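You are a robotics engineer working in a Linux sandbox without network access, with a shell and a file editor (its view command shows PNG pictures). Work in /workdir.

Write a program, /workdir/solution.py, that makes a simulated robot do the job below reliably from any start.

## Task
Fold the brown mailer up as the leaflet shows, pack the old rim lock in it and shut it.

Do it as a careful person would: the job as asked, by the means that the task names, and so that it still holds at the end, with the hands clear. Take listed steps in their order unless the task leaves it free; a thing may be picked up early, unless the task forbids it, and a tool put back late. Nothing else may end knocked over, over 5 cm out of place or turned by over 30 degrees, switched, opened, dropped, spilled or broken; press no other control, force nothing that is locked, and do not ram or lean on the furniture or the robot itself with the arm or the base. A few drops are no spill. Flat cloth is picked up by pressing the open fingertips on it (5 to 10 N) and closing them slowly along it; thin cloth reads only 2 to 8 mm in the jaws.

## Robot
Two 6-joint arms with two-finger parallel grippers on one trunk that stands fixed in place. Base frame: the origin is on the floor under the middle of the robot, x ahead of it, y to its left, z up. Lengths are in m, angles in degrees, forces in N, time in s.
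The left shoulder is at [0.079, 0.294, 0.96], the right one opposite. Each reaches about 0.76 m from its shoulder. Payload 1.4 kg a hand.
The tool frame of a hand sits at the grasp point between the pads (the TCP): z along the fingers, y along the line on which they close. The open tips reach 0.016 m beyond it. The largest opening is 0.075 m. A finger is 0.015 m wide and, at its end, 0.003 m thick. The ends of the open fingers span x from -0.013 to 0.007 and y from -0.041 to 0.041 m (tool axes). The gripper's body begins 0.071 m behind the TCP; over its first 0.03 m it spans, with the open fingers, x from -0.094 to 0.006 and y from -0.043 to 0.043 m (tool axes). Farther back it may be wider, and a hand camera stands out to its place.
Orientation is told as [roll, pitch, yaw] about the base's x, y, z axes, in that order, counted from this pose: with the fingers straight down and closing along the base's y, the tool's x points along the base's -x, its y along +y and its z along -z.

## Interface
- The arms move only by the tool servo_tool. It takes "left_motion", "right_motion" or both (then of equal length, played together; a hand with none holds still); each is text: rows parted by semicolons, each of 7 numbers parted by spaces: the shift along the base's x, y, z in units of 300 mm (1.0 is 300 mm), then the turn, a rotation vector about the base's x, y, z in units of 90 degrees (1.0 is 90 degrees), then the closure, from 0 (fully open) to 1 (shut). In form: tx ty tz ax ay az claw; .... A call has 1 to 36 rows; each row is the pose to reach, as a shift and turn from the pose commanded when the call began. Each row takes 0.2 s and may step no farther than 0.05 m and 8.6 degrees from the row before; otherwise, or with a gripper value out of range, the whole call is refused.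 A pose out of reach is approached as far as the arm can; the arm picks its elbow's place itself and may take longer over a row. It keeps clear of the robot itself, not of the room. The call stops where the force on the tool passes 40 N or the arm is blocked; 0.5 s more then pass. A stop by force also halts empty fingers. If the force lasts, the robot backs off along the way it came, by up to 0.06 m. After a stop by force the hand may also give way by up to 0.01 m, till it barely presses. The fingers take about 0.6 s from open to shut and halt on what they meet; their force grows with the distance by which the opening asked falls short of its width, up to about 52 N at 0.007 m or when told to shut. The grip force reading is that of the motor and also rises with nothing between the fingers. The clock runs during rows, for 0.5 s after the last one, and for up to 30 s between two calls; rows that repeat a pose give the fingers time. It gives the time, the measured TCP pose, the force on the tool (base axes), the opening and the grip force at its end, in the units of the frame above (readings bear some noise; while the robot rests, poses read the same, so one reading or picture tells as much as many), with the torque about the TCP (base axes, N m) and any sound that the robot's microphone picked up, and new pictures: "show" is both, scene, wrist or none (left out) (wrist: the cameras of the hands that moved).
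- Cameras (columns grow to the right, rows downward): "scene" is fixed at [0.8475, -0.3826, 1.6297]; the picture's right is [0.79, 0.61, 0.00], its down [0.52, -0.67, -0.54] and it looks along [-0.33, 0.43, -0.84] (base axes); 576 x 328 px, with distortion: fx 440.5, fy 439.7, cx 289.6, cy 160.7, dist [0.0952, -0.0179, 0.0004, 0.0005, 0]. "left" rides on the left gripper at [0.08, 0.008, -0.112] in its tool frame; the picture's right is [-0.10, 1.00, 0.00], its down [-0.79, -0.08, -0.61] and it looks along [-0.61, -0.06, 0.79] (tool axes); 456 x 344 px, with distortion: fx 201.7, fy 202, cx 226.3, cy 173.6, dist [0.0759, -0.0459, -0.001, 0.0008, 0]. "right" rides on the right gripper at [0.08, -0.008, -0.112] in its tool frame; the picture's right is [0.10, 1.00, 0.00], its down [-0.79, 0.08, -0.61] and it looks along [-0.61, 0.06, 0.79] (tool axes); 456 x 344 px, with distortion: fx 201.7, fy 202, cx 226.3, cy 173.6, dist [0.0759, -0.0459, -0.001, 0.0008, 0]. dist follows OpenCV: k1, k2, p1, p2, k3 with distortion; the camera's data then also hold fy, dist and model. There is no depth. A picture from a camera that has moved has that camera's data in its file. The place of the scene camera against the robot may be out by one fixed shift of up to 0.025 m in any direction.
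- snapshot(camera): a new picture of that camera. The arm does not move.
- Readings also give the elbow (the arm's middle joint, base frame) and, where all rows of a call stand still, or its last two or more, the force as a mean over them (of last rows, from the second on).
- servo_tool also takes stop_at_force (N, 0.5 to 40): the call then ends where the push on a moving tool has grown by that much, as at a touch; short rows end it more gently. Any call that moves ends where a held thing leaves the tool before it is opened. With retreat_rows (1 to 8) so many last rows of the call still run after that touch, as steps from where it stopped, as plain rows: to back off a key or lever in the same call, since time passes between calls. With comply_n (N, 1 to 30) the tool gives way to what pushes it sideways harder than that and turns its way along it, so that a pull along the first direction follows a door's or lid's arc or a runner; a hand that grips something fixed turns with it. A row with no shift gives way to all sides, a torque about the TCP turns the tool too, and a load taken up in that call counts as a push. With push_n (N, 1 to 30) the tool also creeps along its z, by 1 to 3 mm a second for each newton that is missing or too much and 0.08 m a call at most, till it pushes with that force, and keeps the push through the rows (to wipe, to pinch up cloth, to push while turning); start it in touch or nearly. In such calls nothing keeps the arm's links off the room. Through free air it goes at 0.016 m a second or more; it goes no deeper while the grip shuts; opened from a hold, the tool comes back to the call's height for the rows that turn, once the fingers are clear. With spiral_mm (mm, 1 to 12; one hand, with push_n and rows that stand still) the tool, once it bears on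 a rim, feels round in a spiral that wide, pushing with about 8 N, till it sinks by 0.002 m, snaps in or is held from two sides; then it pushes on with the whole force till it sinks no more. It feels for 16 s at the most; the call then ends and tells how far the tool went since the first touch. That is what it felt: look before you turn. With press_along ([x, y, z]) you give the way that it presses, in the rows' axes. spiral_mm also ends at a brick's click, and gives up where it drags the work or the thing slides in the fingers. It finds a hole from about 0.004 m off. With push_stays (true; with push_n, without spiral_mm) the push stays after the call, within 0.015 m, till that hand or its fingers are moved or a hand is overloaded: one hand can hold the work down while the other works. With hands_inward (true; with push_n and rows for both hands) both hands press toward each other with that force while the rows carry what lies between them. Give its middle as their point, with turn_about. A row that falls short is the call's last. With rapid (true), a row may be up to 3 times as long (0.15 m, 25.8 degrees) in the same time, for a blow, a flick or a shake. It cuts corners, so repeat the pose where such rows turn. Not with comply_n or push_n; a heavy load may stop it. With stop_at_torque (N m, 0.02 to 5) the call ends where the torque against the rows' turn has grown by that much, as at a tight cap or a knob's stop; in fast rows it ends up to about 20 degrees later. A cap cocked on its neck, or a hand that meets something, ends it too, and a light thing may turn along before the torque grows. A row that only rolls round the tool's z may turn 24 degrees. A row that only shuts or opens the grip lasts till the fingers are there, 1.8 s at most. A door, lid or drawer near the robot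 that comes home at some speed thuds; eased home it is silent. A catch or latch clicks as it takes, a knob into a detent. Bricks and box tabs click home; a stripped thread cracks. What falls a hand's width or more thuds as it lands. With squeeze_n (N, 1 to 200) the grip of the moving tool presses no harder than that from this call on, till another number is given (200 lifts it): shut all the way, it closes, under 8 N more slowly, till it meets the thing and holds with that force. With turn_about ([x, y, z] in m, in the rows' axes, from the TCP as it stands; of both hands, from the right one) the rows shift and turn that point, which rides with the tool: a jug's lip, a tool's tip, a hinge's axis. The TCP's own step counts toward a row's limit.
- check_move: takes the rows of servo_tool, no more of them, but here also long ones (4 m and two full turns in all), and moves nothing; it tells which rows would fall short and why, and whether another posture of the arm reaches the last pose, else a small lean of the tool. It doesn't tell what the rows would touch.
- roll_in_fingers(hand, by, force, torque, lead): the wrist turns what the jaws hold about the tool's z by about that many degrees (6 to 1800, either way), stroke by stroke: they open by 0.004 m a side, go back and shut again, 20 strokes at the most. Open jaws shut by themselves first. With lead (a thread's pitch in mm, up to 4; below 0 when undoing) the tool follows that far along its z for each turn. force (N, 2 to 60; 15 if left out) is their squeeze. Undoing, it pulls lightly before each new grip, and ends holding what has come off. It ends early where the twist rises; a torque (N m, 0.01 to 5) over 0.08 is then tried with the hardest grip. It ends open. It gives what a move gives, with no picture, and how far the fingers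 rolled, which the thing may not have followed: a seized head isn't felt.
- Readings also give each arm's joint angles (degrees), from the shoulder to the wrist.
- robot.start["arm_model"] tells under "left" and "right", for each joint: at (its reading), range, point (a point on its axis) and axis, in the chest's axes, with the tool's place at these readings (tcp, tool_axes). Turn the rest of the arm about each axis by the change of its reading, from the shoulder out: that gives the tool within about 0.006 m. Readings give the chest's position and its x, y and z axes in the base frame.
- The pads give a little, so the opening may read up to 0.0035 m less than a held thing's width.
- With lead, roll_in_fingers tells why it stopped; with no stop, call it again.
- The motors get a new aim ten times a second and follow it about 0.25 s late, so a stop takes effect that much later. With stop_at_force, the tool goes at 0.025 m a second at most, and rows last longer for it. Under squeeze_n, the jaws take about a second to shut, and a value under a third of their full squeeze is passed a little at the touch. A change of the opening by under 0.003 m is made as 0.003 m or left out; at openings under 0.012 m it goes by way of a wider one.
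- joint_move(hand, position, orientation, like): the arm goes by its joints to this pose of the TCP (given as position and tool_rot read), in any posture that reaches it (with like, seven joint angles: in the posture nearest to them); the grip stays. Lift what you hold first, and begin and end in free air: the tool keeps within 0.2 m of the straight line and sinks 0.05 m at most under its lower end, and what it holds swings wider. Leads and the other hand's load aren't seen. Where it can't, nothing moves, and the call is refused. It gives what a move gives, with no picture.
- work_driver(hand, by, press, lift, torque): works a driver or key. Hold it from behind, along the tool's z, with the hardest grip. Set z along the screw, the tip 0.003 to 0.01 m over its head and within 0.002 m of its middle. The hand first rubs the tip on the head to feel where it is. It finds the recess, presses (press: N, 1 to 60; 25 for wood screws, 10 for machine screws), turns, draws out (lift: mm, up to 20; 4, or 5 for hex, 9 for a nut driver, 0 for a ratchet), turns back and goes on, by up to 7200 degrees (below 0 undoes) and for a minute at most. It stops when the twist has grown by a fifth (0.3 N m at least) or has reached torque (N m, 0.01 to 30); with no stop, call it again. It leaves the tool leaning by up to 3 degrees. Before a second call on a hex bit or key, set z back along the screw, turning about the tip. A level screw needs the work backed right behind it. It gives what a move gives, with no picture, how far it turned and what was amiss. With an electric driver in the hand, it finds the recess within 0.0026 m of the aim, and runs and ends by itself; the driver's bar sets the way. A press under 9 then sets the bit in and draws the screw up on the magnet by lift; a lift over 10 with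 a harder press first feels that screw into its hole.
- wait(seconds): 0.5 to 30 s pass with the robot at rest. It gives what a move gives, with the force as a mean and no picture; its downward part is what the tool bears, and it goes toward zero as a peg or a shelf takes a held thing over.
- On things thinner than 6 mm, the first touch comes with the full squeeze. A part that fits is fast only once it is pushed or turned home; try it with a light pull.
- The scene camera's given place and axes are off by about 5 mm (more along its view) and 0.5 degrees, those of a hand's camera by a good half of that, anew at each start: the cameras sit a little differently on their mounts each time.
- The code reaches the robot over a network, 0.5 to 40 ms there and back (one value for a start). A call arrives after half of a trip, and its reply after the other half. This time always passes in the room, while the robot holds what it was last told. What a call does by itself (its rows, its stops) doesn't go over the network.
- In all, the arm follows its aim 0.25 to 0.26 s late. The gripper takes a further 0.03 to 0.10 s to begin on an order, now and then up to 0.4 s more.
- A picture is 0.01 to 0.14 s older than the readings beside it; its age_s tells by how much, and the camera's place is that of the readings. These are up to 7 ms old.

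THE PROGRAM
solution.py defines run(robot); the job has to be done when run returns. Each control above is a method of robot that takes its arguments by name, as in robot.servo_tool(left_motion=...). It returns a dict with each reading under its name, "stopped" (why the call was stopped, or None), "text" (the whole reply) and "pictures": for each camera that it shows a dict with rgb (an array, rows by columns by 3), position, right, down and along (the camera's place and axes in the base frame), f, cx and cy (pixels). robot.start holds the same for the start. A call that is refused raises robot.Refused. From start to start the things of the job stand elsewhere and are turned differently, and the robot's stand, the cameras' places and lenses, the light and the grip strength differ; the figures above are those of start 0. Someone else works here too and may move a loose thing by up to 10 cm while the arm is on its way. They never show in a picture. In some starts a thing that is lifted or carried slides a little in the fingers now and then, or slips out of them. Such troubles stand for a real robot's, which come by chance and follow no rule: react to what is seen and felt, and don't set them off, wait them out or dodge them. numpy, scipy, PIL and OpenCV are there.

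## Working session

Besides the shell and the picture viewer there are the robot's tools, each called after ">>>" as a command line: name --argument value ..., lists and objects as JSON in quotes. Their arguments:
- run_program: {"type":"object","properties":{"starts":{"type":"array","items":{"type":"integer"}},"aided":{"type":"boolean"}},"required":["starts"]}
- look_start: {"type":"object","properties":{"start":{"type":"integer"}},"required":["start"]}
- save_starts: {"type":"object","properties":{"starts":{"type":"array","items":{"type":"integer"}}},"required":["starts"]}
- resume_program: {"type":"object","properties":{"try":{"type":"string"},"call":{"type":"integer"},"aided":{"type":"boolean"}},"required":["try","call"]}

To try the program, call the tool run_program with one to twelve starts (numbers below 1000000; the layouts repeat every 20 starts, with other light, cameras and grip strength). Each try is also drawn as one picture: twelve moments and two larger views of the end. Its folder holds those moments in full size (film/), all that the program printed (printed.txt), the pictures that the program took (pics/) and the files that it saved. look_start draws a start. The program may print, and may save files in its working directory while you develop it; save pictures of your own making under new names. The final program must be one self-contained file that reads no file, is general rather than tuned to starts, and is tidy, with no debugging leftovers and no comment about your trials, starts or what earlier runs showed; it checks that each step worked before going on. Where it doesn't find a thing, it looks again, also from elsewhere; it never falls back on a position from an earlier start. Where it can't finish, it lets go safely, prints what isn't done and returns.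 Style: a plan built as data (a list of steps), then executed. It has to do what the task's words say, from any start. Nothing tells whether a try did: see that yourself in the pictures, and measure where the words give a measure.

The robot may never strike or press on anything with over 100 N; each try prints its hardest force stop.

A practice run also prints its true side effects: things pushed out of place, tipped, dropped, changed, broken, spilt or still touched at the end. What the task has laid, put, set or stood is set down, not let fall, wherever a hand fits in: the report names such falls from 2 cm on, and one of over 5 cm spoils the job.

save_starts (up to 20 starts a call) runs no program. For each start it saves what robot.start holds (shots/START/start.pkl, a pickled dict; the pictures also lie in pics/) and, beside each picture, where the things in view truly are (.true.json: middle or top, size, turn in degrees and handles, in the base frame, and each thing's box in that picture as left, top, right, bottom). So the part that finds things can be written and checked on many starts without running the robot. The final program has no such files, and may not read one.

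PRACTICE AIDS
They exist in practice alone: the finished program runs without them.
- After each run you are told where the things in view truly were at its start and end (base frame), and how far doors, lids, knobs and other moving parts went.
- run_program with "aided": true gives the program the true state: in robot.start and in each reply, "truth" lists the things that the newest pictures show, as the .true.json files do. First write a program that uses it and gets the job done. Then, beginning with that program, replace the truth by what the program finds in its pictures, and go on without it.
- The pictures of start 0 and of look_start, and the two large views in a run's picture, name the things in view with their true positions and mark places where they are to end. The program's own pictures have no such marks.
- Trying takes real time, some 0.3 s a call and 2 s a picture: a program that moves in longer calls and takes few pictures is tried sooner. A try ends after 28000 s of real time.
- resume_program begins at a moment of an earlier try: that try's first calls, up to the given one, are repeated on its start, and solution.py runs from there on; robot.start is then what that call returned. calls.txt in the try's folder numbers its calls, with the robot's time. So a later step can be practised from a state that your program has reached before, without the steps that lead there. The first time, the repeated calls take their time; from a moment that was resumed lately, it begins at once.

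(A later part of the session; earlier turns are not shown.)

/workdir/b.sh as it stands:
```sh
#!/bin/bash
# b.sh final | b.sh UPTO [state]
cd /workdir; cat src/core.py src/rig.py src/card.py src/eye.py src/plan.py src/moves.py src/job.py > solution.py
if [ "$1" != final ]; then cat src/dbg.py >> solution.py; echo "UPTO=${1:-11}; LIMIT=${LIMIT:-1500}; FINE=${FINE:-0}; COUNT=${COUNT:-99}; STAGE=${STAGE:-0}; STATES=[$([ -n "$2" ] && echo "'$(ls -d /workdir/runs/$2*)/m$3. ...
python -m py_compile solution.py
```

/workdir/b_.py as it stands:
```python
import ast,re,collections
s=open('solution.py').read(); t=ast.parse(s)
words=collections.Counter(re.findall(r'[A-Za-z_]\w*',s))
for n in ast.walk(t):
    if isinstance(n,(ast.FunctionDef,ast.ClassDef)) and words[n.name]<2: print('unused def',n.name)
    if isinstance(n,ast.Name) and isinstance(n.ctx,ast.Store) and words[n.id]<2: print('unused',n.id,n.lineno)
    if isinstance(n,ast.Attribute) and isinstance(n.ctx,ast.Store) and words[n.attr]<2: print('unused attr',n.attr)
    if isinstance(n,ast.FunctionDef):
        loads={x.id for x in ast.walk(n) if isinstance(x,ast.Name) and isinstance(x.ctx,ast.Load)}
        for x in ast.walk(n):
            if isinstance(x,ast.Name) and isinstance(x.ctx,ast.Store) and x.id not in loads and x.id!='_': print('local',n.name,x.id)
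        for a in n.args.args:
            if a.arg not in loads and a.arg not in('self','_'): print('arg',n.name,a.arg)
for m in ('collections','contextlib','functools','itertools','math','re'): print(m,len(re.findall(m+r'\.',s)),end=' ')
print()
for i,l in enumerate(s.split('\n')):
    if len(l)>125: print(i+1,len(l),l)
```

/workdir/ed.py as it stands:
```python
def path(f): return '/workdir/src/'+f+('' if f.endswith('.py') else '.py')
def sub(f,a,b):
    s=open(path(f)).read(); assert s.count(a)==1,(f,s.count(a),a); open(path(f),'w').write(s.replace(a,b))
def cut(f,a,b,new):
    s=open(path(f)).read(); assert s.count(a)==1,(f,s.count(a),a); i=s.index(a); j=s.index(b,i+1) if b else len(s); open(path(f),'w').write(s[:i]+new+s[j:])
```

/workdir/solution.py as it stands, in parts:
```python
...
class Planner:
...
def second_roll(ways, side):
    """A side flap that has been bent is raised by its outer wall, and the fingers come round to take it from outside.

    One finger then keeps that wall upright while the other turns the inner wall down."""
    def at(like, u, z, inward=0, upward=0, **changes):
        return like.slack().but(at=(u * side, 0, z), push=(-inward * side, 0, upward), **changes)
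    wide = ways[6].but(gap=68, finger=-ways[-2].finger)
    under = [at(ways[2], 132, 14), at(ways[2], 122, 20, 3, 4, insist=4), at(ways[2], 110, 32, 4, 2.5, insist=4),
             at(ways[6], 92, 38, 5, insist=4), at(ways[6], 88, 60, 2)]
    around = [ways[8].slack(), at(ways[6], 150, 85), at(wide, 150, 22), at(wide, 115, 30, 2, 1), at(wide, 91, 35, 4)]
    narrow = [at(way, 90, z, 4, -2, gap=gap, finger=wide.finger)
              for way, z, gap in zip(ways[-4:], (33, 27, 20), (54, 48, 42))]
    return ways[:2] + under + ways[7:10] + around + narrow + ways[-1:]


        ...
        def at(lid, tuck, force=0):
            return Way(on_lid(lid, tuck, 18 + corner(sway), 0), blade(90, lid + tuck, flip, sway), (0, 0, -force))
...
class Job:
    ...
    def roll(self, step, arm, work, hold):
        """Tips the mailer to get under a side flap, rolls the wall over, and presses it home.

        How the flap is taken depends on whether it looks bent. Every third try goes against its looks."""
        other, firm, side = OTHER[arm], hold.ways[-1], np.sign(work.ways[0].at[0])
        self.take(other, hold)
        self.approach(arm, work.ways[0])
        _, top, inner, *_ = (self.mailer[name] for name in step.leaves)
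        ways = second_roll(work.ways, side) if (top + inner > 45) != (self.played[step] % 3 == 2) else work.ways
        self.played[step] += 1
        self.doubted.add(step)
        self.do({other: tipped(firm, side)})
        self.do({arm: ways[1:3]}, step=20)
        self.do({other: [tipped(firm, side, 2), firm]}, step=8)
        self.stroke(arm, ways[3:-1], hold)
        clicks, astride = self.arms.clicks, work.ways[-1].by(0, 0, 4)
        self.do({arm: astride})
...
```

```bash
cd /workdir && head -130 runs/118*/trace.txt | cut -c1-200
```

```text
   look 476 err(1 1 0) cov0.99 ro 97/-7 ri 90/53
MARK 476 t859 stage 5
 > roll the right side wall over: right m18 opt 3/10
    477 lock at (599 351 750) -3.0
  477 t865 box(414 224 -94) |l(-44 -54 88) e(-1 0 -2) w75 fr=89 ba=88 li=-25 lo=89 lt=95 li=84 rfe=91 rbe=88 ro=-7 ri=53
   look 480 err(0 -1 -1) cov0.99 li -16/-25 ro 97/-7 ri 90/53
  481 t868 box(414 224 -94) |l(-45 -55 14) e(0 -1 -1) w75 rt=34
  482 t868 box(414 224 -94) |l(-45 -55 14) e(0 -1 -1) w75 
  483 t871 box(407 223 -95) |l(-45 -51 12) e(0 -2 -3) w2 
  484 t872 box(407 223 -95) |l(-45 -51 12) e(0 -2 -3) w2 
  485 t873 box(407 223 -95) |l(-47 -50 11) e(-2 -2 -4) w2 
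  486 t876 box(407 223 -95) |r(234 -8 79) e(0 1 -1) w0 
   look 489 err(0 0 0) cov1.00 lbe 75/89 ro 95/-7 rt 90/34 ri 90/53
  490 t879 box(407 227 -95) |l(-46 -50 23) e(-1 -2 -2) w2 lbe=89 tilt=13
  491 t880 box(407 227 -95) |r(220 -15 17) e(1 -1 -3) w0 
  492 t882 box(407 227 -95) |r(136 -1 14) e(0 -1 0) w0 
  493 t883 box(408 225 -95) |l(-44 -50 16) e(0 -1 -1) w2 ro=18 rt=36 tilt=2
  494 t884 box(407 229 -95) |l(-44 -50 11) e(-5 -2 -4) w2 tilt=0
  495 t885 box(409 233 -93) |r(124 3 33) e(-8 8 13) w0 |l(-44 -51 11) e(-7 -3 -4) w2 ro=44 rt=44
  496 t886 box(409 233 -93) |r(118 4 37) e(-14 9 17) w0 ro=53
  497 t886 box(409 233 -93) |r(118 3 36) e(-13 8 16) w0 
  498 t887 box(408 233 -93) |r(121 3 34) e(-10 7 14) w0 ro=49
  499 t888 box(408 232 -93) |r(123 2 31) e(-8 6 11) w0 ro=45
  500 t889 box(408 232 -94) |r(110 3 41) e(-9 4 9) w0 |l(-44 -51 12) e(-7 -3 -3) w2 ro=64
  501 t889 box(408 232 -94) |r(111 2 41) e(-8 4 9) w0 
  502 t890 box(408 232 -94) |r(113 0 38) e(-5 2 6) w0 ro=60
  503 t891 box(408 232 -94) |r(114 0 38) e(-5 2 6) w0 
  504 t892 box(408 232 -94) |r(114 0 38) e(-5 2 6) w0 
  505 t892 box(408 232 -94) |r(98 -6 36) e(-3 -4 -2) w0 |l(-44 -51 12) e(-7 -3 -3) w2 ro=80
  506 t893 box(408 232 -94) |r(98 -6 35) e(-3 -4 -3) w0 
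  507 t894 box(408 232 -94) |r(99 -6 35) e(-2 -4 -3) w0 
  508 t895 box(408 232 -94) |r(99 -6 35) e(-2 -4 -3) w0 
  509 t896 box(408 232 -94) |r(99 -5 35) e(-2 -3 -3) w0 ro=78
  510 t896 box(408 232 -94) |r(99 -5 52) e(2 -3 -8) w0 |l(-44 -51 12) e(-7 -3 -3) w2 ro=80
  511 t897 box(408 232 -94) |r(91 0 95) e(-7 2 7) w0 |l(-44 -51 12) e(-7 -3 -3) w2 ro=38
  512 t898 box(408 232 -94) |r(70 -8 85) e(-12 -6 0) w0 |l(-44 -51 12) e(-7 -3 -3) w2 
  513 t899 box(407 232 -94) |r(64 -8 65) e(-2 -8 -7) w29 |l(-44 -50 12) e(-7 -3 -3) w2 ro=25 ri=65
  514 t900 box(407 232 -94) |r(82 -5 81) e(0 -4 -4) w0 |l(-44 -50 12) e(-7 -3 -3) w2 ro=27
  515 t902 box(407 232 -94) |r(159 -2 83) e(1 0 -2) w0 |l(-44 -50 12) e(-7 -3 -3) w2 
  516 t903 box(407 232 -94) |r(159 -2 23) e(1 -1 1) w68 |l(-44 -50 12) e(-7 -3 -3) w2 ro=32 rt=48 ri=68
  517 t904 box(407 232 -94) |r(113 0 45) e(-11 1 15) w68 |l(-44 -50 11) e(-7 -3 -4) w2 ro=62 rt=44 ri=64
  518 t906 box(407 232 -94) |r(89 0 52) e(-11 0 17) w68 |l(-44 -50 11) e(-7 -3 -4) w2 rbe=91 ro=90
  519 t906 box(408 233 -93) |r(88 -2 52) e(-12 1 19) w55 |l(-44 -50 11) e(-7 -3 -4) w2 
  520 t908 box(408 233 -93) |r(87 -2 52) e(-13 2 25) w49 |l(-44 -50 11) e(-8 -3 -4) w2 
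  521 t908 box(408 233 -93) |r(86 -2 52) e(-14 2 32) w42 |l(-44 -50 11) e(-8 -3 -4) w2 
   stroke miss 5
  522 t910 box(408 234 -93) |r(86 3 53) e(-10 6 25) w6 rt=60 ri=119
  523 t910 box(408 234 -93) |r(86 3 53) e(-10 6 25) w6 
  524 t912 box(408 234 -93) |r(86 1 51) e(-10 4 23) w7 rt=64 ri=102
  525 t915 box(409 234 -93) |r(86 -1 48) e(-10 3 38) w7 ri=100
  526 t916 box(409 234 -93) |r(91 2 53) e(-5 6 25) w18 rbe=88 ro=78 rt=54 ri=72
  527 t918 box(409 234 -93) |r(91 2 52) e(-5 6 24) w18 
  528 t919 box(409 234 -93) |r(91 2 52) e(-5 6 24) w18 
  529 t920 box(409 234 -93) |r(91 2 52) e(-5 6 24) w18 
  530 t921 box(409 234 -93) |r(91 2 52) e(-5 6 24) w18 
  531 t922 box(409 233 -93) |r(86 2 53) e(-9 6 25) w5 rbe=90 ro=91 rt=33 ri=131
  532 t923 box(409 233 -93) |r(86 2 53) e(-9 6 25) w5 
TROUBLE 532 the side wall is not between the fingers
  533 t923 box(409 233 -93) |l(-44 -50 12) e(1 0 1) w2 |r(86 3 55) e(0 1 2) w5 
  534 t924 box(409 233 -93) |r(86 2 55) e(0 0 0) w5 
  535 t925 box(409 233 -93) |r(88 2 55) e(2 0 0) w30 rbe=88 ro=74 rt=38 ri=80
  536 t926 box(409 233 -93) |r(87 -13 79) e(1 0 -1) w30 ro=52 ri=75
  537 t928 box(409 233 -94) |r(86 -11 146) e(-1 1 5) w30 
  538 t928 box(409 233 -94) |l(-43 -50 12) e(0 0 0) w2 
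  539 t929 box(409 233 -94) |l(-43 -51 12) e(0 -1 0) w27 
  540 t930 box(409 233 -94) |l(-58 -51 38) e(-1 0 -1) w27 
  541 t932 box(409 233 -94) |l(-58 -52 100) e(-1 -1 1) w27 
  542 t935 box(409 233 -94) |l(-130 -47 224) e(0 0 1) w75 
  543 t938 box(409 233 -94) |r(109 -21 254) e(3 -2 -3) w75 
MARK 543 t938 stage 5
   look 546 err(1 1 1) cov0.99 ro 90/52 rt 90/38 ri 90/75
 > roll the right side wall over: right m13 opt 5/10
  547 t944 box(409 233 -94) |l(-43 -54 89) e(0 0 -1) w75 
   look 550 err(2 0 0) cov0.99 ro 90/52 rt 90/38 ri 90/75
  551 t946 box(409 233 -94) |l(-41 -54 14) e(1 0 -1) w75 
  552 t947 box(409 233 -94) |l(-41 -54 14) e(1 0 -1) w75 
  553 t950 box(404 233 -94) |l(-42 -50 12) e(1 -1 -3) w2 
  554 t950 box(404 233 -94) |l(-42 -50 12) e(1 -1 -3) w2 
  555 t952 box(404 233 -94) |l(-43 -50 12) e(0 -1 -3) w2 
  556 t955 box(404 233 -94) |r(236 -9 78) e(0 0 -2) w0 
   look 559 err(1 0 0) cov0.99 ro 90/52 rt 90/38 ri 90/75
  560 t957 box(404 236 -94) |l(-45 -50 23) e(-1 -1 -2) w2 tilt=13
  561 t959 box(404 236 -94) |r(220 -16 20) e(2 -1 0) w0 
  562 t960 box(404 236 -94) |r(168 -17 14) e(2 -2 -1) w0 
  563 t961 box(402 235 -94) |l(-42 -49 16) e(-1 -2 -1) w2 tilt=2
  564 t962 box(400 237 -94) |l(-44 -49 12) e(-5 -4 -3) w2 tilt=0
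  565 t963 box(400 237 -94) |r(151 4 38) e(-7 0 8) w0 |l(-43 -49 12) e(-5 -4 -3) w2 
  566 t964 box(400 237 -94) |r(132 3 58) e(-8 0 8) w0 |l(-43 -49 12) e(-5 -4 -3) w2 
  567 t965 box(400 237 -94) |r(109 4 73) e(-9 0 9) w0 |l(-43 -49 12) e(-5 -4 -3) w2 
  568 t966 box(400 237 -94) |r(103 4 92) e(-8 0 6) w0 |l(-43 -49 12) e(-5 -4 -3) w2 
  569 t967 box(400 237 -94) |r(85 2 93) e(-9 -2 6) w0 |l(-43 -49 12) e(-5 -4 -3) w2 
  570 t968 box(400 237 -94) |r(65 -3 86) e(-12 -7 1) w0 |l(-43 -49 12) e(-5 -4 -3) w2 
  571 t969 box(400 237 -94) |r(61 -5 65) e(-1 -8 -8) w30 |l(-43 -49 12) e(-5 -4 -3) w2 ro=47 rt=45 ri=79
  572 t970 box(400 237 -94) |r(44 -4 70) e(-11 -8 17) w52 |l(-43 -49 12) e(-4 -4 -3) w2 rbe=85
  573 t971 box(400 237 -94) |r(42 -4 63) e(-16 -8 27) w52 |l(-43 -50 12) e(-4 -4 -3) w2 
  574 t972 box(400 237 -94) |r(46 -2 53) e(-19 -6 33) w52 |l(-43 -50 12) e(-4 -4 -3) w2 ro=40
   stroke miss 0
  575 t973 box(399 231 -94) |r(85 2 26) e(1 -2 -2) w2 rbe=88 ro=6 ri=75
  576 t974 box(399 231 -94) |r(85 2 26) e(1 -2 -2) w2 
TROUBLE 576 the side wall is not between the fingers
  577 t975 box(399 231 -94) |l(-43 -49 13) e(1 0 1) w2 |r(84 0 26) e(-1 -2 0) w2 
  578 t975 box(399 231 -94) |r(84 0 26) e(0 0 0) w2 
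  579 t976 box(399 231 -94) |r(85 -1 26) e(1 -1 0) w27 rbe=86
  580 t977 box(399 232 -94) |r(85 -21 46) e(0 -2 -2) w27 
  581 t978 box(399 232 -94) |r(85 -21 105) e(0 -1 -3) w27 
  582 t979 box(399 232 -94) |l(-42 -49 13) e(0 0 0) w2 
  583 t980 box(399 232 -94) |l(-42 -50 13) e(0 0 0) w27 
  584 t981 box(399 232 -94) |l(-57 -50 40) e(0 -1 1) w27 
  585 t982 box(399 232 -94) |l(-57 -50 99) e(0 0 0) w27 
  586 t986 box(399 232 -94) |l(-140 -41 223) e(0 0 0) w75 
  587 t989 box(399 232 -94) |r(96 -12 254) e(0 0 -3) w75 
MARK 587 t989 stage 5
   look 590 err(2 1 0) cov0.99 ro 97/6 rt 90/44 ri 90/75
 > roll the right side wall over: right m9 opt 3/10
  591 t995 box(399 232 -94) |l(-43 -55 88) e(0 -1 -2) w75 
   look 594 err(2 0 0) cov0.99 ro 96/6 ri 90/75
  595 t998 box(399 232 -94) |l(-42 -55 15) e(0 -1 0) w75 
  596 t998 box(399 232 -94) |l(-42 -55 15) e(0 -1 0) w75 
  597 t1001 box(393 231 -94) |l(-44 -50 13) e(0 -2 -2) w2 
  598 t1002 box(393 231 -94) |l(-44 -50 13) e(0 -2 -2) w2 
  599 t1003 box(393 231 -94) |l(-45 -50 11) e(-1 -2 -4) w2 
  600 t1006 box(393 231 -94) |r(236 -11 79) e(1 0 -1) w0 
   look 603 err(1 0 0) cov1.00 lt 82/95 ro 95/6 rt 90/44 ri 90/75
  604 t1009 box(393 234 -95) |l(-45 -51 23) e(-1 -2 -2) w2 tilt=13
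  605 t1010 box(393 234 -95) |r(219 -12 19) e(0 -2 -1) w0 
  606 t1012 box(393 234 -95) |r(136 3 13) e(0 0 -1) w0 
  607 t1013 box(393 232 -94) |l(-44 -49 15) e(0 -1 -1) w2 ro=19 tilt=2
  608 t1014 box(392 234 -95) |l(-44 -50 12) e(-4 -2 -3) w2 tilt=0
  609 t1015 box(393 237 -93) |r(114 7 36) e(-14 8 16) w0 |l(-44 -50 12) e(-6 -3 -3) w2 ro=56
  610 t1016 box(393 237 -93) |r(109 6 39) e(-20 8 19) w0 ro=65
```

View /workdir/runs/118_start501/film.png

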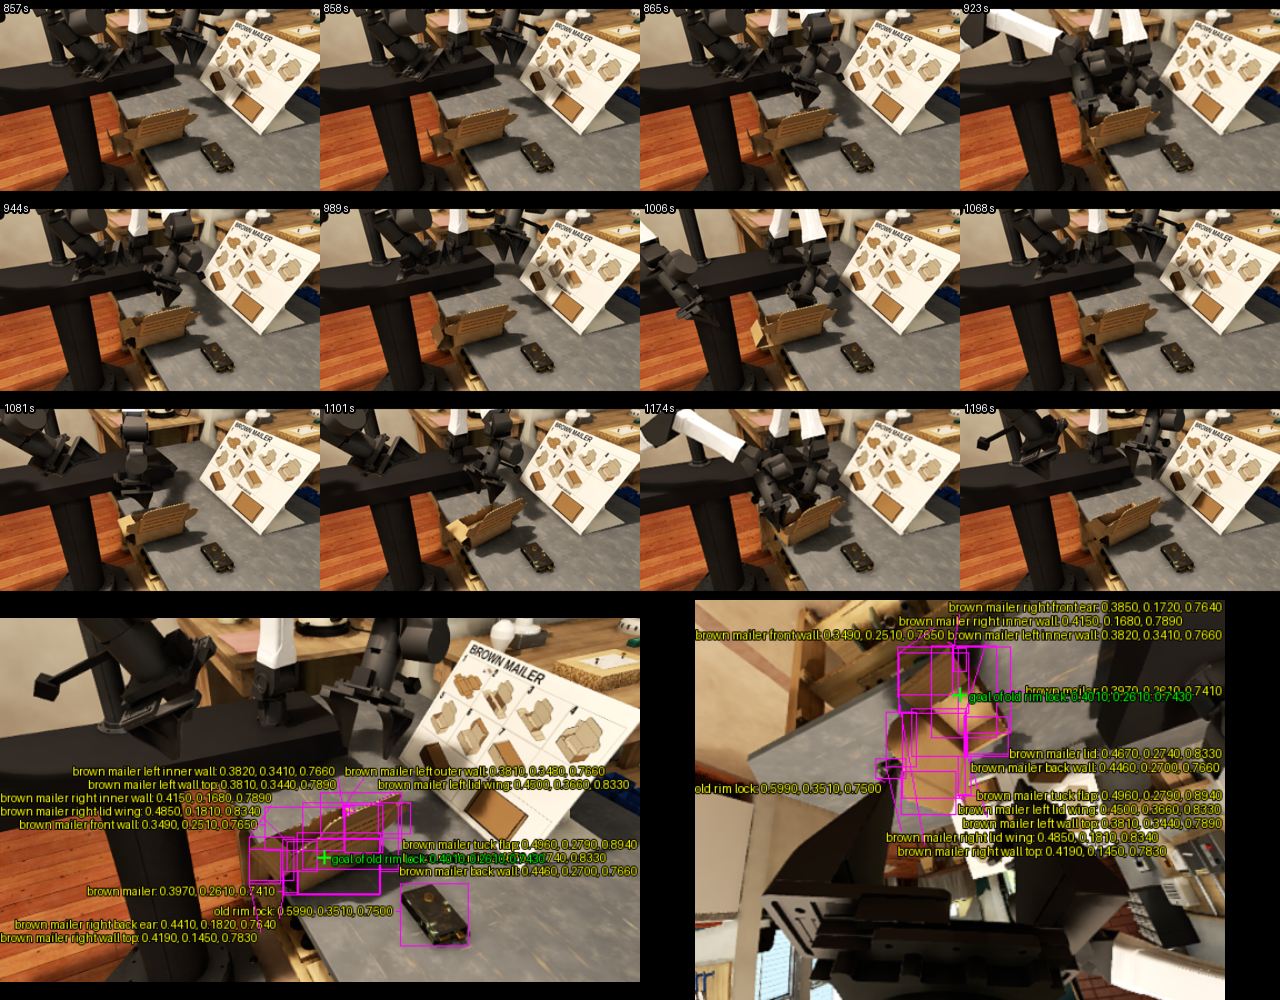

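```bash
cd /workdir && cat > a_.py <<'EOF'
from ed import *
sub('moves','''at(wide, 150, 22), at(wide, 115, 30, 2, 1), at(wide, 91, 35, 4)]
    narrow = [at(way, 90, z, 4, -2, gap=gap, finger=wide.finger)
              for way, z, gap in zip(ways[-4:], (33, 27, 20), (54, 48, 42))]''','''at(wide, 150, 22), at(wide, 115, 22, 1.5), at(wide, 91, 27, 3, -1)]
    narrow = [at(way, 90, z, 3, -2, gap=gap, finger=wide.finger)
              for way, z, gap in zip(ways[-4:], (30, 26, 20), (54, 48, 42))]''')
sub('job','''        """Tips the mailer to get under a side flap, rolls the wall over, and presses it home.

        How the flap is taken depends on whether it looks bent. Every third try goes against its looks."""''','''        """Tips the mailer to get under a side flap, rolls the wall over, and presses it home till it clicks."""''')
sub('job','''if (top + inner > 45) != (self.played[step] % 3 == 2) else''','''if top + inner > 45 or self.played[step] > 1 else''')
EOF
python a_.py && STAGE=5 FINE=1 COUNT=3 LIMIT=2600 ./b.sh 5 113_start501 468 && echo "BELIEF=1" >> solution.py
```

```text
(no output)
```

>>> resume_program --try "112_start501" --call 560 --aided true

```text
start 501: the program ran to its end; ended at 1068 s after 176 calls; force stops 0; side effects: none; picture: runs/119_start501/film.png
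truly, at the start (base frame, m): brown mailer middle [0.336, 0.317, 0.741], turned -9.0 degrees; old rim lock middle [0.599, 0.351, 0.75], turned -3.0 degrees; brown mailer inside top [0.336, 0.321, 0.743], turned -9.0 degrees; brown mailer left back ear middle [0.242, 0.405, 0.741], turned to 0.0 degrees (shut 90.0, open 0.0); brown mailer back wall middle [0.347, 0.39, 0.741], turned to -0.0 degrees (shut 90.0, open 0.0); brown mailer left outer wall middle [0.225, 0.334, 0.741], turned to -0.0 degrees (shut 90.0, open 0.0); brown mailer left lid wing middle [0.265, 0.476, 0.741], turned to 0.0 degrees (shut 90.0, open 0.0); brown mailer left wall top middle [0.198, 0.338, 0.741], turned to -0.0 degrees (shut 90.0, open 0.0); brown mailer lid middle [0.358, 0.461, 0.741], turned to -0.0 degrees (shut 90.0, open 0.0); brown mailer left inner wall middle [0.171, 0.342, 0.741], turned to 0.0 degrees (shut 90.0, open 0.0); brown mailer left front ear middle [0.22, 0.262, 0.741], turned to -0.0 degrees (shut 90.0, open 0.0); brown mailer front wall middle [0.325, 0.245, 0.741], turned to 0.0 degrees (shut 90.0, open 0.0); brown mailer tuck flap middle [0.368, 0.529, 0.741], turned to -0.0 degrees (shut 90.0, open 0.0); brown mailer right back ear middle [0.451, 0.373, 0.741], turned to 0.0 degrees (shut 90.0, open 0.0); brown mailer right lid wing middle [0.451, 0.448, 0.741], turned to 0.0 degrees (shut 90.0, open 0.0); brown mailer right outer wall middle [0.447, 0.301, 0.741], turned to -0.0 degrees (shut 90.0, open 0.0)
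truly, at the end (base frame, m): brown mailer middle [0.396, 0.225, 0.741], turned -97.0 degrees; old rim lock middle [0.599, 0.351, 0.75], turned -3.0 degrees; brown mailer inside top [0.4, 0.224, 0.743], turned -97.0 degrees; brown mailer left lid wing middle [0.478, 0.31, 0.833], turned to -1.1 degrees (shut 90.0, open 0.0); brown mailer left wall top middle [0.406, 0.309, 0.789], turned to 94.6 degrees (shut 90.0, open 0.0); brown mailer tuck flap middle [0.496, 0.213, 0.894], turned to -0.6 degrees (shut 90.0, open 0.0); brown mailer left outer wall middle [0.407, 0.313, 0.766], turned to 89.4 degrees (shut 90.0, open 0.0); brown mailer left inner wall middle [0.406, 0.306, 0.766], turned to 84.5 degrees (shut 90.0, open 0.0); brown mailer lid middle [0.466, 0.216, 0.833], turned to -25.0 degrees (shut 90.0, open 0.0); brown mailer right lid wing middle [0.456, 0.123, 0.834], turned to 0.0 degrees (shut 90.0, open 0.0); brown mailer front wall middle [0.347, 0.231, 0.765], turned to 90.2 degrees (shut 90.0, open 0.0); brown mailer right wall top middle [0.386, 0.14, 0.79], turned to 82.9 degrees (shut 90.0, open 0.0); brown mailer back wall middle [0.446, 0.219, 0.766], turned to 89.4 degrees (shut 90.0, open 0.0); brown mailer right outer wall middle [0.386, 0.137, 0.766], turned to 89.4 degrees (shut 90.0, open 0.0); brown mailer right inner wall middle [0.386, 0.144, 0.767], turned to 96.2 degrees (shut 90.0, open 0.0); mailer leaflet middle [0.368, 0.658, 0.873], turned -4.0 degrees
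truly, parts that move: brown mailer left back ear turns from 90 (shut) to 0 (open) degrees: 0 at the start, 0 to 0 on the way, 0 at the end; brown mailer back wall turns from 90 (shut) to 0 (open) degrees: -0 at the start, -0 to 89.4 on the way, 89.4 at the end; brown mailer left outer wall turns from 90 (shut) to 0 (open) degrees: -0 at the start, -0 to 89.4 on the way, 89.4 at the end; brown mailer left lid wing turns from 90 (shut) to 0 (open) degrees: 0 at the start, -1.1 to 0 on the way, -1.1 at the end; brown mailer left wall top turns from 90 (shut) to 0 (open) degrees: -0 at the start, -0 to 94.8 on the way, 94.6 at the end; brown mailer lid turns from 90 (shut) to 0 (open) degrees: -0 at the start, -25 to -0 on the way, -25 at the end; brown mailer left inner wall turns from 90 (shut) to 0 (open) degrees: 0 at the start, 0 to 84.5 on the way, 84.5 at the end; brown mailer left front ear turns from 90 (shut) to 0 (open) degrees: -0 at the start, -0 to -0 on the way, -0 at the end
```

```bash
cd /workdir && grep -n "TROUBLE\|MARK\|END\| > \|miss" runs/119*/trace.txt | cut -c1-200; tail -45 runs/119*/trace.txt | cut -c1-150
```

```text
2:MARK 476 t859 stage 5
3: > roll the right side wall over: right m17 opt 3/10
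48:   stroke miss 5
81:MARK 558 t961 stage 5
83: > roll the right side wall over: right m9 opt 3/10
124:   stroke miss 2
163:MARK 644 t1067 stage 7
164:END t1067 real470 ['pack the lock', 'fold the left wing in'] li-25 tu-1 lw-1 rt83 ri96 rw0
  602 t1010 box(397 229 -96) |r(90 -1 32) e(-7 -1 5) w68 |l(-43 -50 12) e(-4 -3 -3) w2 rbe=90 ro=90
  603 t1011 box(397 229 -96) |r(91 -2 29) e(-5 -1 -1) w54 |l(-43 -50 12) e(-4 -3 -3) w2 ro=88
  604 t1012 box(397 229 -96) |r(89 -1 28) e(-7 -1 2) w48 |l(-43 -50 12) e(-4 -3 -3) w2 ro=90 rt=40 ri=78
  605 t1013 box(397 229 -96) |r(88 0 24) e(-8 0 4) w43 |l(-43 -50 12) e(-4 -3 -3) w2 ro=88 rt=47 ri=86
   stroke miss 2
  606 t1014 box(396 227 -97) |r(86 2 23) e(-3 0 -5) w8 ro=90 rt=60 ri=120
  607 t1014 box(396 227 -97) |r(86 2 23) e(-3 0 -5) w8 
  608 t1016 box(396 226 -97) |r(86 0 21) e(-2 -2 -7) w9 
  609 t1019 box(396 226 -97) |r(86 0 8) e(-2 -2 -2) w9 rt=67 ri=113
  610 t1020 box(396 226 -97) |r(84 2 25) e(-4 0 -3) w19 rt=59 ri=108
  611 t1022 box(396 226 -97) |r(84 2 31) e(-4 0 3) w18 ri=105
  612 t1023 box(396 226 -97) |r(83 2 31) e(-4 0 3) w18 ro=88
  613 t1024 box(396 226 -97) |r(84 2 31) e(-4 1 3) w18 
  614 t1026 box(396 226 -97) |r(84 2 32) e(-4 0 4) w18 rt=57
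  615 t1026 box(396 226 -97) |r(86 2 32) e(-2 1 4) w8 ro=90 rt=62 ri=117
  616 t1027 box(396 226 -97) |r(86 2 32) e(-2 1 4) w8 
  617 t1029 box(396 226 -97) |r(86 0 29) e(-2 -2 1) w9 
  618 t1031 box(396 225 -97) |r(86 0 8) e(0 -2 -2) w9 rt=72 ri=108
  619 t1034 box(396 225 -97) |r(85 2 25) e(-2 1 -3) w19 rt=62
  620 t1035 box(396 225 -97) |r(82 3 31) e(-5 1 3) w19 ro=88 rt=58 ri=103
  621 t1036 box(396 225 -97) |r(82 3 31) e(-5 1 3) w19 
  622 t1038 box(396 225 -97) |r(83 3 36) e(-4 1 8) w18 rt=56
  623 t1039 box(396 225 -97) |r(83 3 35) e(-4 1 7) w18 
  624 t1040 box(396 225 -97) |r(86 3 35) e(-1 1 7) w8 ro=90 rt=63 ri=117
  625 t1040 box(396 225 -97) |r(86 3 35) e(-1 1 7) w8 
  626 t1042 box(396 225 -97) |r(86 0 31) e(-1 -2 3) w9 
  627 t1045 box(396 225 -97) |r(88 0 3) e(1 -2 -7) w9 rt=83 ri=98
    627 heard: click
  628 t1047 box(396 225 -97) |r(88 3 22) e(1 1 -6) w18 rt=79
  629 t1048 box(396 225 -97) |r(88 3 27) e(1 1 -1) w18 
  630 t1050 box(396 225 -97) |r(85 4 66) e(2 1 -3) w24 
  631 t1051 box(396 225 -97) |r(84 4 70) e(1 1 1) w24 
  632 t1052 box(396 225 -97) |r(85 4 62) e(2 1 -4) w0 
  633 t1054 box(396 225 -97) |r(83 4 56) e(0 1 5) w0 
  634 t1056 box(396 225 -97) |r(83 2 53) e(-1 -1 2) w0 rt=83
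  635 t1057 box(396 225 -97) |r(82 5 55) e(-1 1 4) w0 
  636 t1058 box(396 225 -97) |r(84 4 94) e(1 1 3) w0 
  637 t1061 box(396 225 -97) |r(144 -7 229) e(1 -1 -3) w75 
  638 t1062 box(396 225 -97) |l(-42 -50 12) e(2 0 1) w2 
  639 t1063 box(396 225 -97) |l(-43 -52 10) e(1 -2 -2) w75 
  640 t1064 box(396 225 -97) |l(-42 -47 89) e(0 0 -1) w75 
  641 t1067 box(396 225 -97) |l(-87 -30 178) e(-1 -1 2) w75 
   look 644 err(1 1 0) cov0.99 lt 81/95
MARK 644 t1067 stage 7
END t1067 real470 ['pack the lock', 'fold the left wing in'] li-25 tu-1 lw-1 rt83 ri96 rw0
```

```bash
cd /workdir && ./b.sh final && python b_.py && wc solution.py && cp solution.py /tmp/solution_120.py && rm -rf /tmp/src_120 && cp -r src /tmp/src_120
```

```text
unused def __getitem__
unused def __setitem__
arg pack step
arg fetch step
arg press step
collections 3 contextlib 6 functools 1 itertools 15 math 11 re 16 
  2173  14256 113894 solution.py
```

>>> run_program --starts '[510,511,512,513,514,515,516,517,518,519]'

```text
start 510: the program ran to its end; ended at 1190 s after 783 calls; force stops 0; side effects: none; picture: runs/120_start510/film.png
truly, at the start (base frame, m): brown mailer middle [0.361, 0.056, 0.741], turned -31.0 degrees; old rim lock middle [0.535, -0.128, 0.75], turned 63.0 degrees; brown mailer inside top [0.363, 0.059, 0.743], turned -31.0 degrees; brown mailer left back ear middle [0.307, 0.172, 0.741], turned to 0.0 degrees (shut 90.0, open 0.0); brown mailer left outer wall middle [0.265, 0.113, 0.741], turned to -0.0 degrees (shut 90.0, open 0.0); brown mailer left wall top middle [0.241, 0.127, 0.741], turned to -0.0 degrees (shut 90.0, open 0.0); brown mailer back wall middle [0.399, 0.119, 0.741], turned to -0.0 degrees (shut 90.0, open 0.0); brown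 mailer left inner wall middle [0.218, 0.141, 0.741], turned to 0.0 degrees (shut 90.0, open 0.0); brown mailer left front ear middle [0.233, 0.048, 0.741], turned to -0.0 degrees (shut 90.0, open 0.0); brown mailer left lid wing middle [0.355, 0.23, 0.741], turned to 0.0 degrees (shut 90.0, open 0.0); brown mailer front wall middle [0.324, -0.007, 0.741], turned to 0.0 degrees (shut 90.0, open 0.0); brown mailer lid middle [0.436, 0.181, 0.741], turned to -0.0 degrees (shut 90.0, open 0.0); brown mailer right back ear middle [0.489, 0.064, 0.741], turned to 0.0 degrees (shut 90.0, open 0.0); brown mailer right outer wall middle [0.458, -0.001, 0.741], turned to -0.0 degrees (shut 90.0, open 0.0); brown mailer tuck flap middle [0.471, 0.24, 0.741], turned to -0.0 degrees (shut 90.0, open 0.0); brown mailer right lid wing middle [0.517, 0.134, 0.741], turned to 0.0 degrees (shut 90.0, open 0.0)
truly, at the end (base frame, m): brown mailer inside top [0.443, 0.045, 0.743], turned 55.0 degrees; brown mailer left wall top middle [0.397, -0.027, 0.789], turned to 89.5 degrees (shut 90.0, open 0.0); brown mailer left outer wall middle [0.395, -0.029, 0.766], turned to 89.4 degrees (shut 90.0, open 0.0); brown mailer left lid wing middle [0.401, -0.02, 0.77], turned to 88.6 degrees (shut 90.0, open 0.0); brown mailer left inner wall middle [0.399, -0.024, 0.766], turned to 89.6 degrees (shut 90.0, open 0.0); mailer leaflet middle [0.513, 0.375, 0.873], turned -41.0 degrees; brown mailer right wall top middle [0.495, 0.112, 0.789], turned to 94.0 degrees (shut 90.0, open 0.0); brown mailer right lid wing middle [0.491, 0.106, 0.77], turned to 88.6 degrees (shut 90.0, open 0.0); brown mailer back wall middle [0.406, 0.071, 0.766], turned to 91.4 degrees (shut 90.0, open 0.0);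 brown mailer right outer wall middle [0.497, 0.115, 0.766], turned to 89.4 degrees (shut 90.0, open 0.0); brown mailer right inner wall middle [0.493, 0.109, 0.766], turned to 85.1 degrees (shut 90.0, open 0.0); brown mailer lid middle [0.446, 0.043, 0.787], turned to 91.4 degrees (shut 90.0, open 0.0); brown mailer front wall middle [0.487, 0.014, 0.765], turned to 89.2 degrees (shut 90.0, open 0.0)
truly, parts that move: brown mailer left back ear turns from 90 (shut) to 0 (open) degrees: 0 at the start, -77.1 to 165.2 on the way, 89.4 at the end; brown mailer left outer wall turns from 90 (shut) to 0 (open) degrees: -0 at the start, -3.6 to 90.1 on the way, 89.4 at the end; brown mailer left wall top turns from 90 (shut) to 0 (open) degrees: -0 at the start, -1 to 95.6 on the way, 89.5 at the end; brown mailer back wall turns from 90 (shut) to 0 (open) degrees: -0 at the start, -0 to 160.2 on the way, 91.4 at the end; brown mailer left inner wall turns from 90 (shut) to 0 (open) degrees: 0 at the start, -1.1 to 111.7 on the way, 89.6 at the end; brown mailer left front ear turns from 90 (shut) to 0 (open) degrees: -0 at the start, -0 to 160.5 on the way, 89.4 at the end; brown mailer left lid wing turns from 90 (shut) to 0 (open) degrees: 0 at the start, -2.3 to 148.7 on the way, 88.6 at the end; brown mailer front wall turns from 90 (shut) to 0 (open) degrees: 0 at the start, 0 to 109.1 on the way, 89.2 at the end
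The lock is packed and the mailer is shut.

start 511: the program ran to its end; ended at 1037 s after 726 calls; force stops 0; side effects: none; picture: runs/120_start511/film.png
truly, at the start (base frame, m): brown mailer middle [0.407, 0.002, 0.741], turned -49.0 degrees; old rim lock middle [0.64, -0.132, 0.75], turned 96.0 degrees; brown mailer inside top [0.41, 0.005, 0.743], turned -49.0 degrees; brown mailer left inner wall middle [0.298, 0.127, 0.741], turned to 0.0 degrees (shut 90.0, open 0.0); brown mailer left wall top middle [0.315, 0.107, 0.741], turned to -0.0 degrees (shut 90.0, open 0.0); brown mailer left front ear middle [0.283, 0.034, 0.741], turned to -0.0 degrees (shut 90.0, open 0.0); brown mailer left outer wall middle [0.333, 0.087, 0.741], turned to -0.0 degrees (shut 90.0, open 0.0); brown mailer left back ear middle [0.392, 0.129, 0.741], turned to 0.0 degrees (shut 90.0, open 0.0); brown mailer front wall middle [0.353, -0.046, 0.741], turned to 0.0 degrees (shut 90.0, open 0.0); brown mailer right front ear middle [0.423, -0.125, 0.741], turned to -0.0 degrees (shut 90.0, open 0.0); brown mailer back wall middle [0.463, 0.051, 0.741], turned to -0.0 degrees (shut 90.0, open 0.0); brown mailer left lid wing middle [0.455, 0.169, 0.741], turned to 0.0 degrees (shut 90.0, open 0.0); brown mailer right outer wall middle [0.482, -0.082, 0.741], turned to -0.0 degrees (shut 90.0, open 0.0); brown mailer right wall top middle [0.5, -0.103, 0.741], turned to 0.0 degrees (shut 90.0, open 0.0); brown mailer right inner wall middle [0.517, -0.123, 0.741], turned to 0.0 degrees (shut 90.0, open 0.0); brown mailer lid middle [0.517, 0.098, 0.741], turned to -0.0 degrees (shut 90.0, open 0.0)
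truly, at the end (base frame, m): brown mailer middle [0.345, 0.156, 0.741], turned -121.0 degrees; brown mailer inside top [0.348, 0.154, 0.743], turned -121.0 degrees; brown mailer right wall top middle [0.3, 0.083, 0.789], turned to 92.8 degrees (shut 90.0, open 0.0); brown mailer lid middle [0.345, 0.156, 0.787], turned to 91.5 degrees (shut 90.0, open 0.0); brown mailer right lid wing middle [0.305, 0.09, 0.77], turned to 88.6 degrees (shut 90.0, open 0.0); brown mailer right inner wall middle [0.302, 0.087, 0.766], turned to 86.3 degrees (shut 90.0, open 0.0); brown mailer right outer wall middle [0.299, 0.08, 0.766], turned to 89.4 degrees (shut 90.0, open 0.0); brown mailer front wall middle [0.302, 0.182, 0.765], turned to 89.2 degrees (shut 90.0, open 0.0); brown mailer tuck flap middle [0.304, 0.18, 0.764], turned to 88.0 degrees (shut 90.0, open 0.0); brown mailer left wall top middle [0.389, 0.229, 0.79], turned to 88.8 degrees (shut 90.0, open 0.0); brown mailer back wall middle [0.386, 0.131, 0.766], turned to 91.4 degrees (shut 90.0, open 0.0); brown mailer left inner wall middle [0.387, 0.226, 0.766], turned to 90.4 degrees (shut 90.0, open 0.0); brown mailer left outer wall middle [0.391, 0.232, 0.766], turned to 89.4 degrees (shut 90.0, open 0.0)
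truly, parts that move: brown mailer left inner wall turns from 90 (shut) to 0 (open) degrees: 0 at the start, 0 to 111.6 on the way, 90.4 at the end; brown mailer left wall top turns from 90 (shut) to 0 (open) degrees: -0 at the start, -0 to 98.3 on the way, 88.8 at the end; brown mailer left front ear turns from 90 (shut) to 0 (open) degrees: -0 at the start, -0 to 156.1 on the way, 89.4 at the end; brown mailer left outer wall turns from 90 (shut) to 0 (open) degrees: -0 at the start, -0.3 to 90 on the way, 89.4 at the end; brown mailer left back ear turns from 90 (shut) to 0 (open) degrees: 0 at the start, -77 to 152.1 on the way, 89.4 at the end; brown mailer front wall turns from 90 (shut) to 0 (open) degrees: 0 at the start, -0.3 to 112.8 on the way, 89.2 at the end; brown mailer right front ear turns from 90 (shut) to 0 (open) degrees: -0 at the start, -0 to 157.1 on the way, 89.4 at the end; brown mailer back wall turns from 90 (shut) to 0 (open) degrees: -0 at the start, -0 to 160.2 on the way, 91.4 at the end
pack the lock: stopped in row 5 (left hand): the held thing left the tool; the commanded pose is now the measured one
pack the lock: the lock did not come down where it should
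The lock is packed and the mailer is shut.

start 512: the program ran to its end; ended at 1458 s after 1009 calls; force stops 0; side effects: none; picture: runs/120_start512/film.png
truly, at the start (base frame, m): brown mailer middle [0.264, 0.129, 0.741], turned -11.0 degrees; old rim lock middle [0.513, -0.032, 0.75], turned -102.0 degrees; brown mailer inside top [0.264, 0.133, 0.743], turned -11.0 degrees; brown mailer back wall middle [0.277, 0.202, 0.741], turned to -0.0 degrees (shut 90.0, open 0.0); brown mailer lid middle [0.29, 0.272, 0.741], turned to -0.0 degrees (shut 90.0, open 0.0); brown mailer right lid wing middle [0.383, 0.256, 0.741], turned to 0.0 degrees (shut 90.0, open 0.0); brown mailer right back ear middle [0.381, 0.181, 0.741], turned to 0.0 degrees (shut 90.0, open 0.0); brown mailer tuck flap middle [0.303, 0.339, 0.741], turned to -0.0 degrees (shut 90.0, open 0.0); brown mailer right outer wall middle [0.374, 0.109, 0.741], turned to -0.0 degrees (shut 90.0, open 0.0); brown mailer right wall top middle [0.401, 0.104, 0.741], turned to 0.0 degrees (shut 90.0, open 0.0); brown mailer left lid wing middle [0.198, 0.291, 0.741], turned to 0.0 degrees (shut 90.0, open 0.0); mailer leaflet middle [0.506, 0.391, 0.873], turned -33.0 degrees; brown mailer left back ear middle [0.173, 0.22, 0.741], turned to 0.0 degrees (shut 90.0, open 0.0); brown mailer right inner wall middle [0.427, 0.099, 0.741], turned to 0.0 degrees (shut 90.0, open 0.0); brown mailer front wall middle [0.25, 0.057, 0.741], turned to 0.0 degrees (shut 90.0, open 0.0); brown mailer right front ear middle [0.355, 0.039, 0.741], turned to -0.0 degrees (shut 90.0, open 0.0)
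truly, at the end (base frame, m): brown mailer middle [0.393, 0.006, 0.741], turned -111.0 degrees; old rim lock middle [0.515, -0.034, 0.75], turned -105.0 degrees; brown mailer inside top [0.397, 0.004, 0.743], turned -111.0 degrees; brown mailer left front ear middle [0.389, 0.098, 0.77], turned to 90.8 degrees (shut 90.0, open 0.0); brown mailer left lid wing middle [0.499, 0.065, 0.833], turned to 1.2 degrees (shut 90.0, open 0.0); brown mailer left inner wall middle [0.444, 0.134, 0.772], turned to 0.6 degrees (shut 90.0, open 0.0); brown mailer left wall top middle [0.443, 0.133, 0.746], turned to 86.6 degrees (shut 90.0, open 0.0); brown mailer left outer wall middle [0.435, 0.11, 0.742], turned to 0.9 degrees (shut 90.0, open 0.0); brown mailer front wall middle [0.34, 0.027, 0.764], turned to 69.3 degrees (shut 90.0, open 0.0); brown mailer left back ear middle [0.482, 0.085, 0.764], turned to -2.0 degrees (shut 90.0, open 0.0); brown mailer lid middle [0.464, -0.022, 0.832], turned to -18.9 degrees (shut 90.0, open 0.0); brown mailer right lid wing middle [0.43, -0.11, 0.833], turned to -1.2 degrees (shut 90.0, open 0.0); brown mailer tuck flap middle [0.492, -0.033, 0.894], turned to -1.2 degrees (shut 90.0, open 0.0); brown mailer back wall middle [0.442, -0.013, 0.766], turned to 83.2 degrees (shut 90.0, open 0.0); brown mailer right front ear middle [0.327, -0.06, 0.77], turned to 88.2 degrees (shut 90.0, open 0.0); brown mailer right back ear middle [0.392, -0.083, 0.766], turned to 94.6 degrees (shut 90.0, open 0.0)
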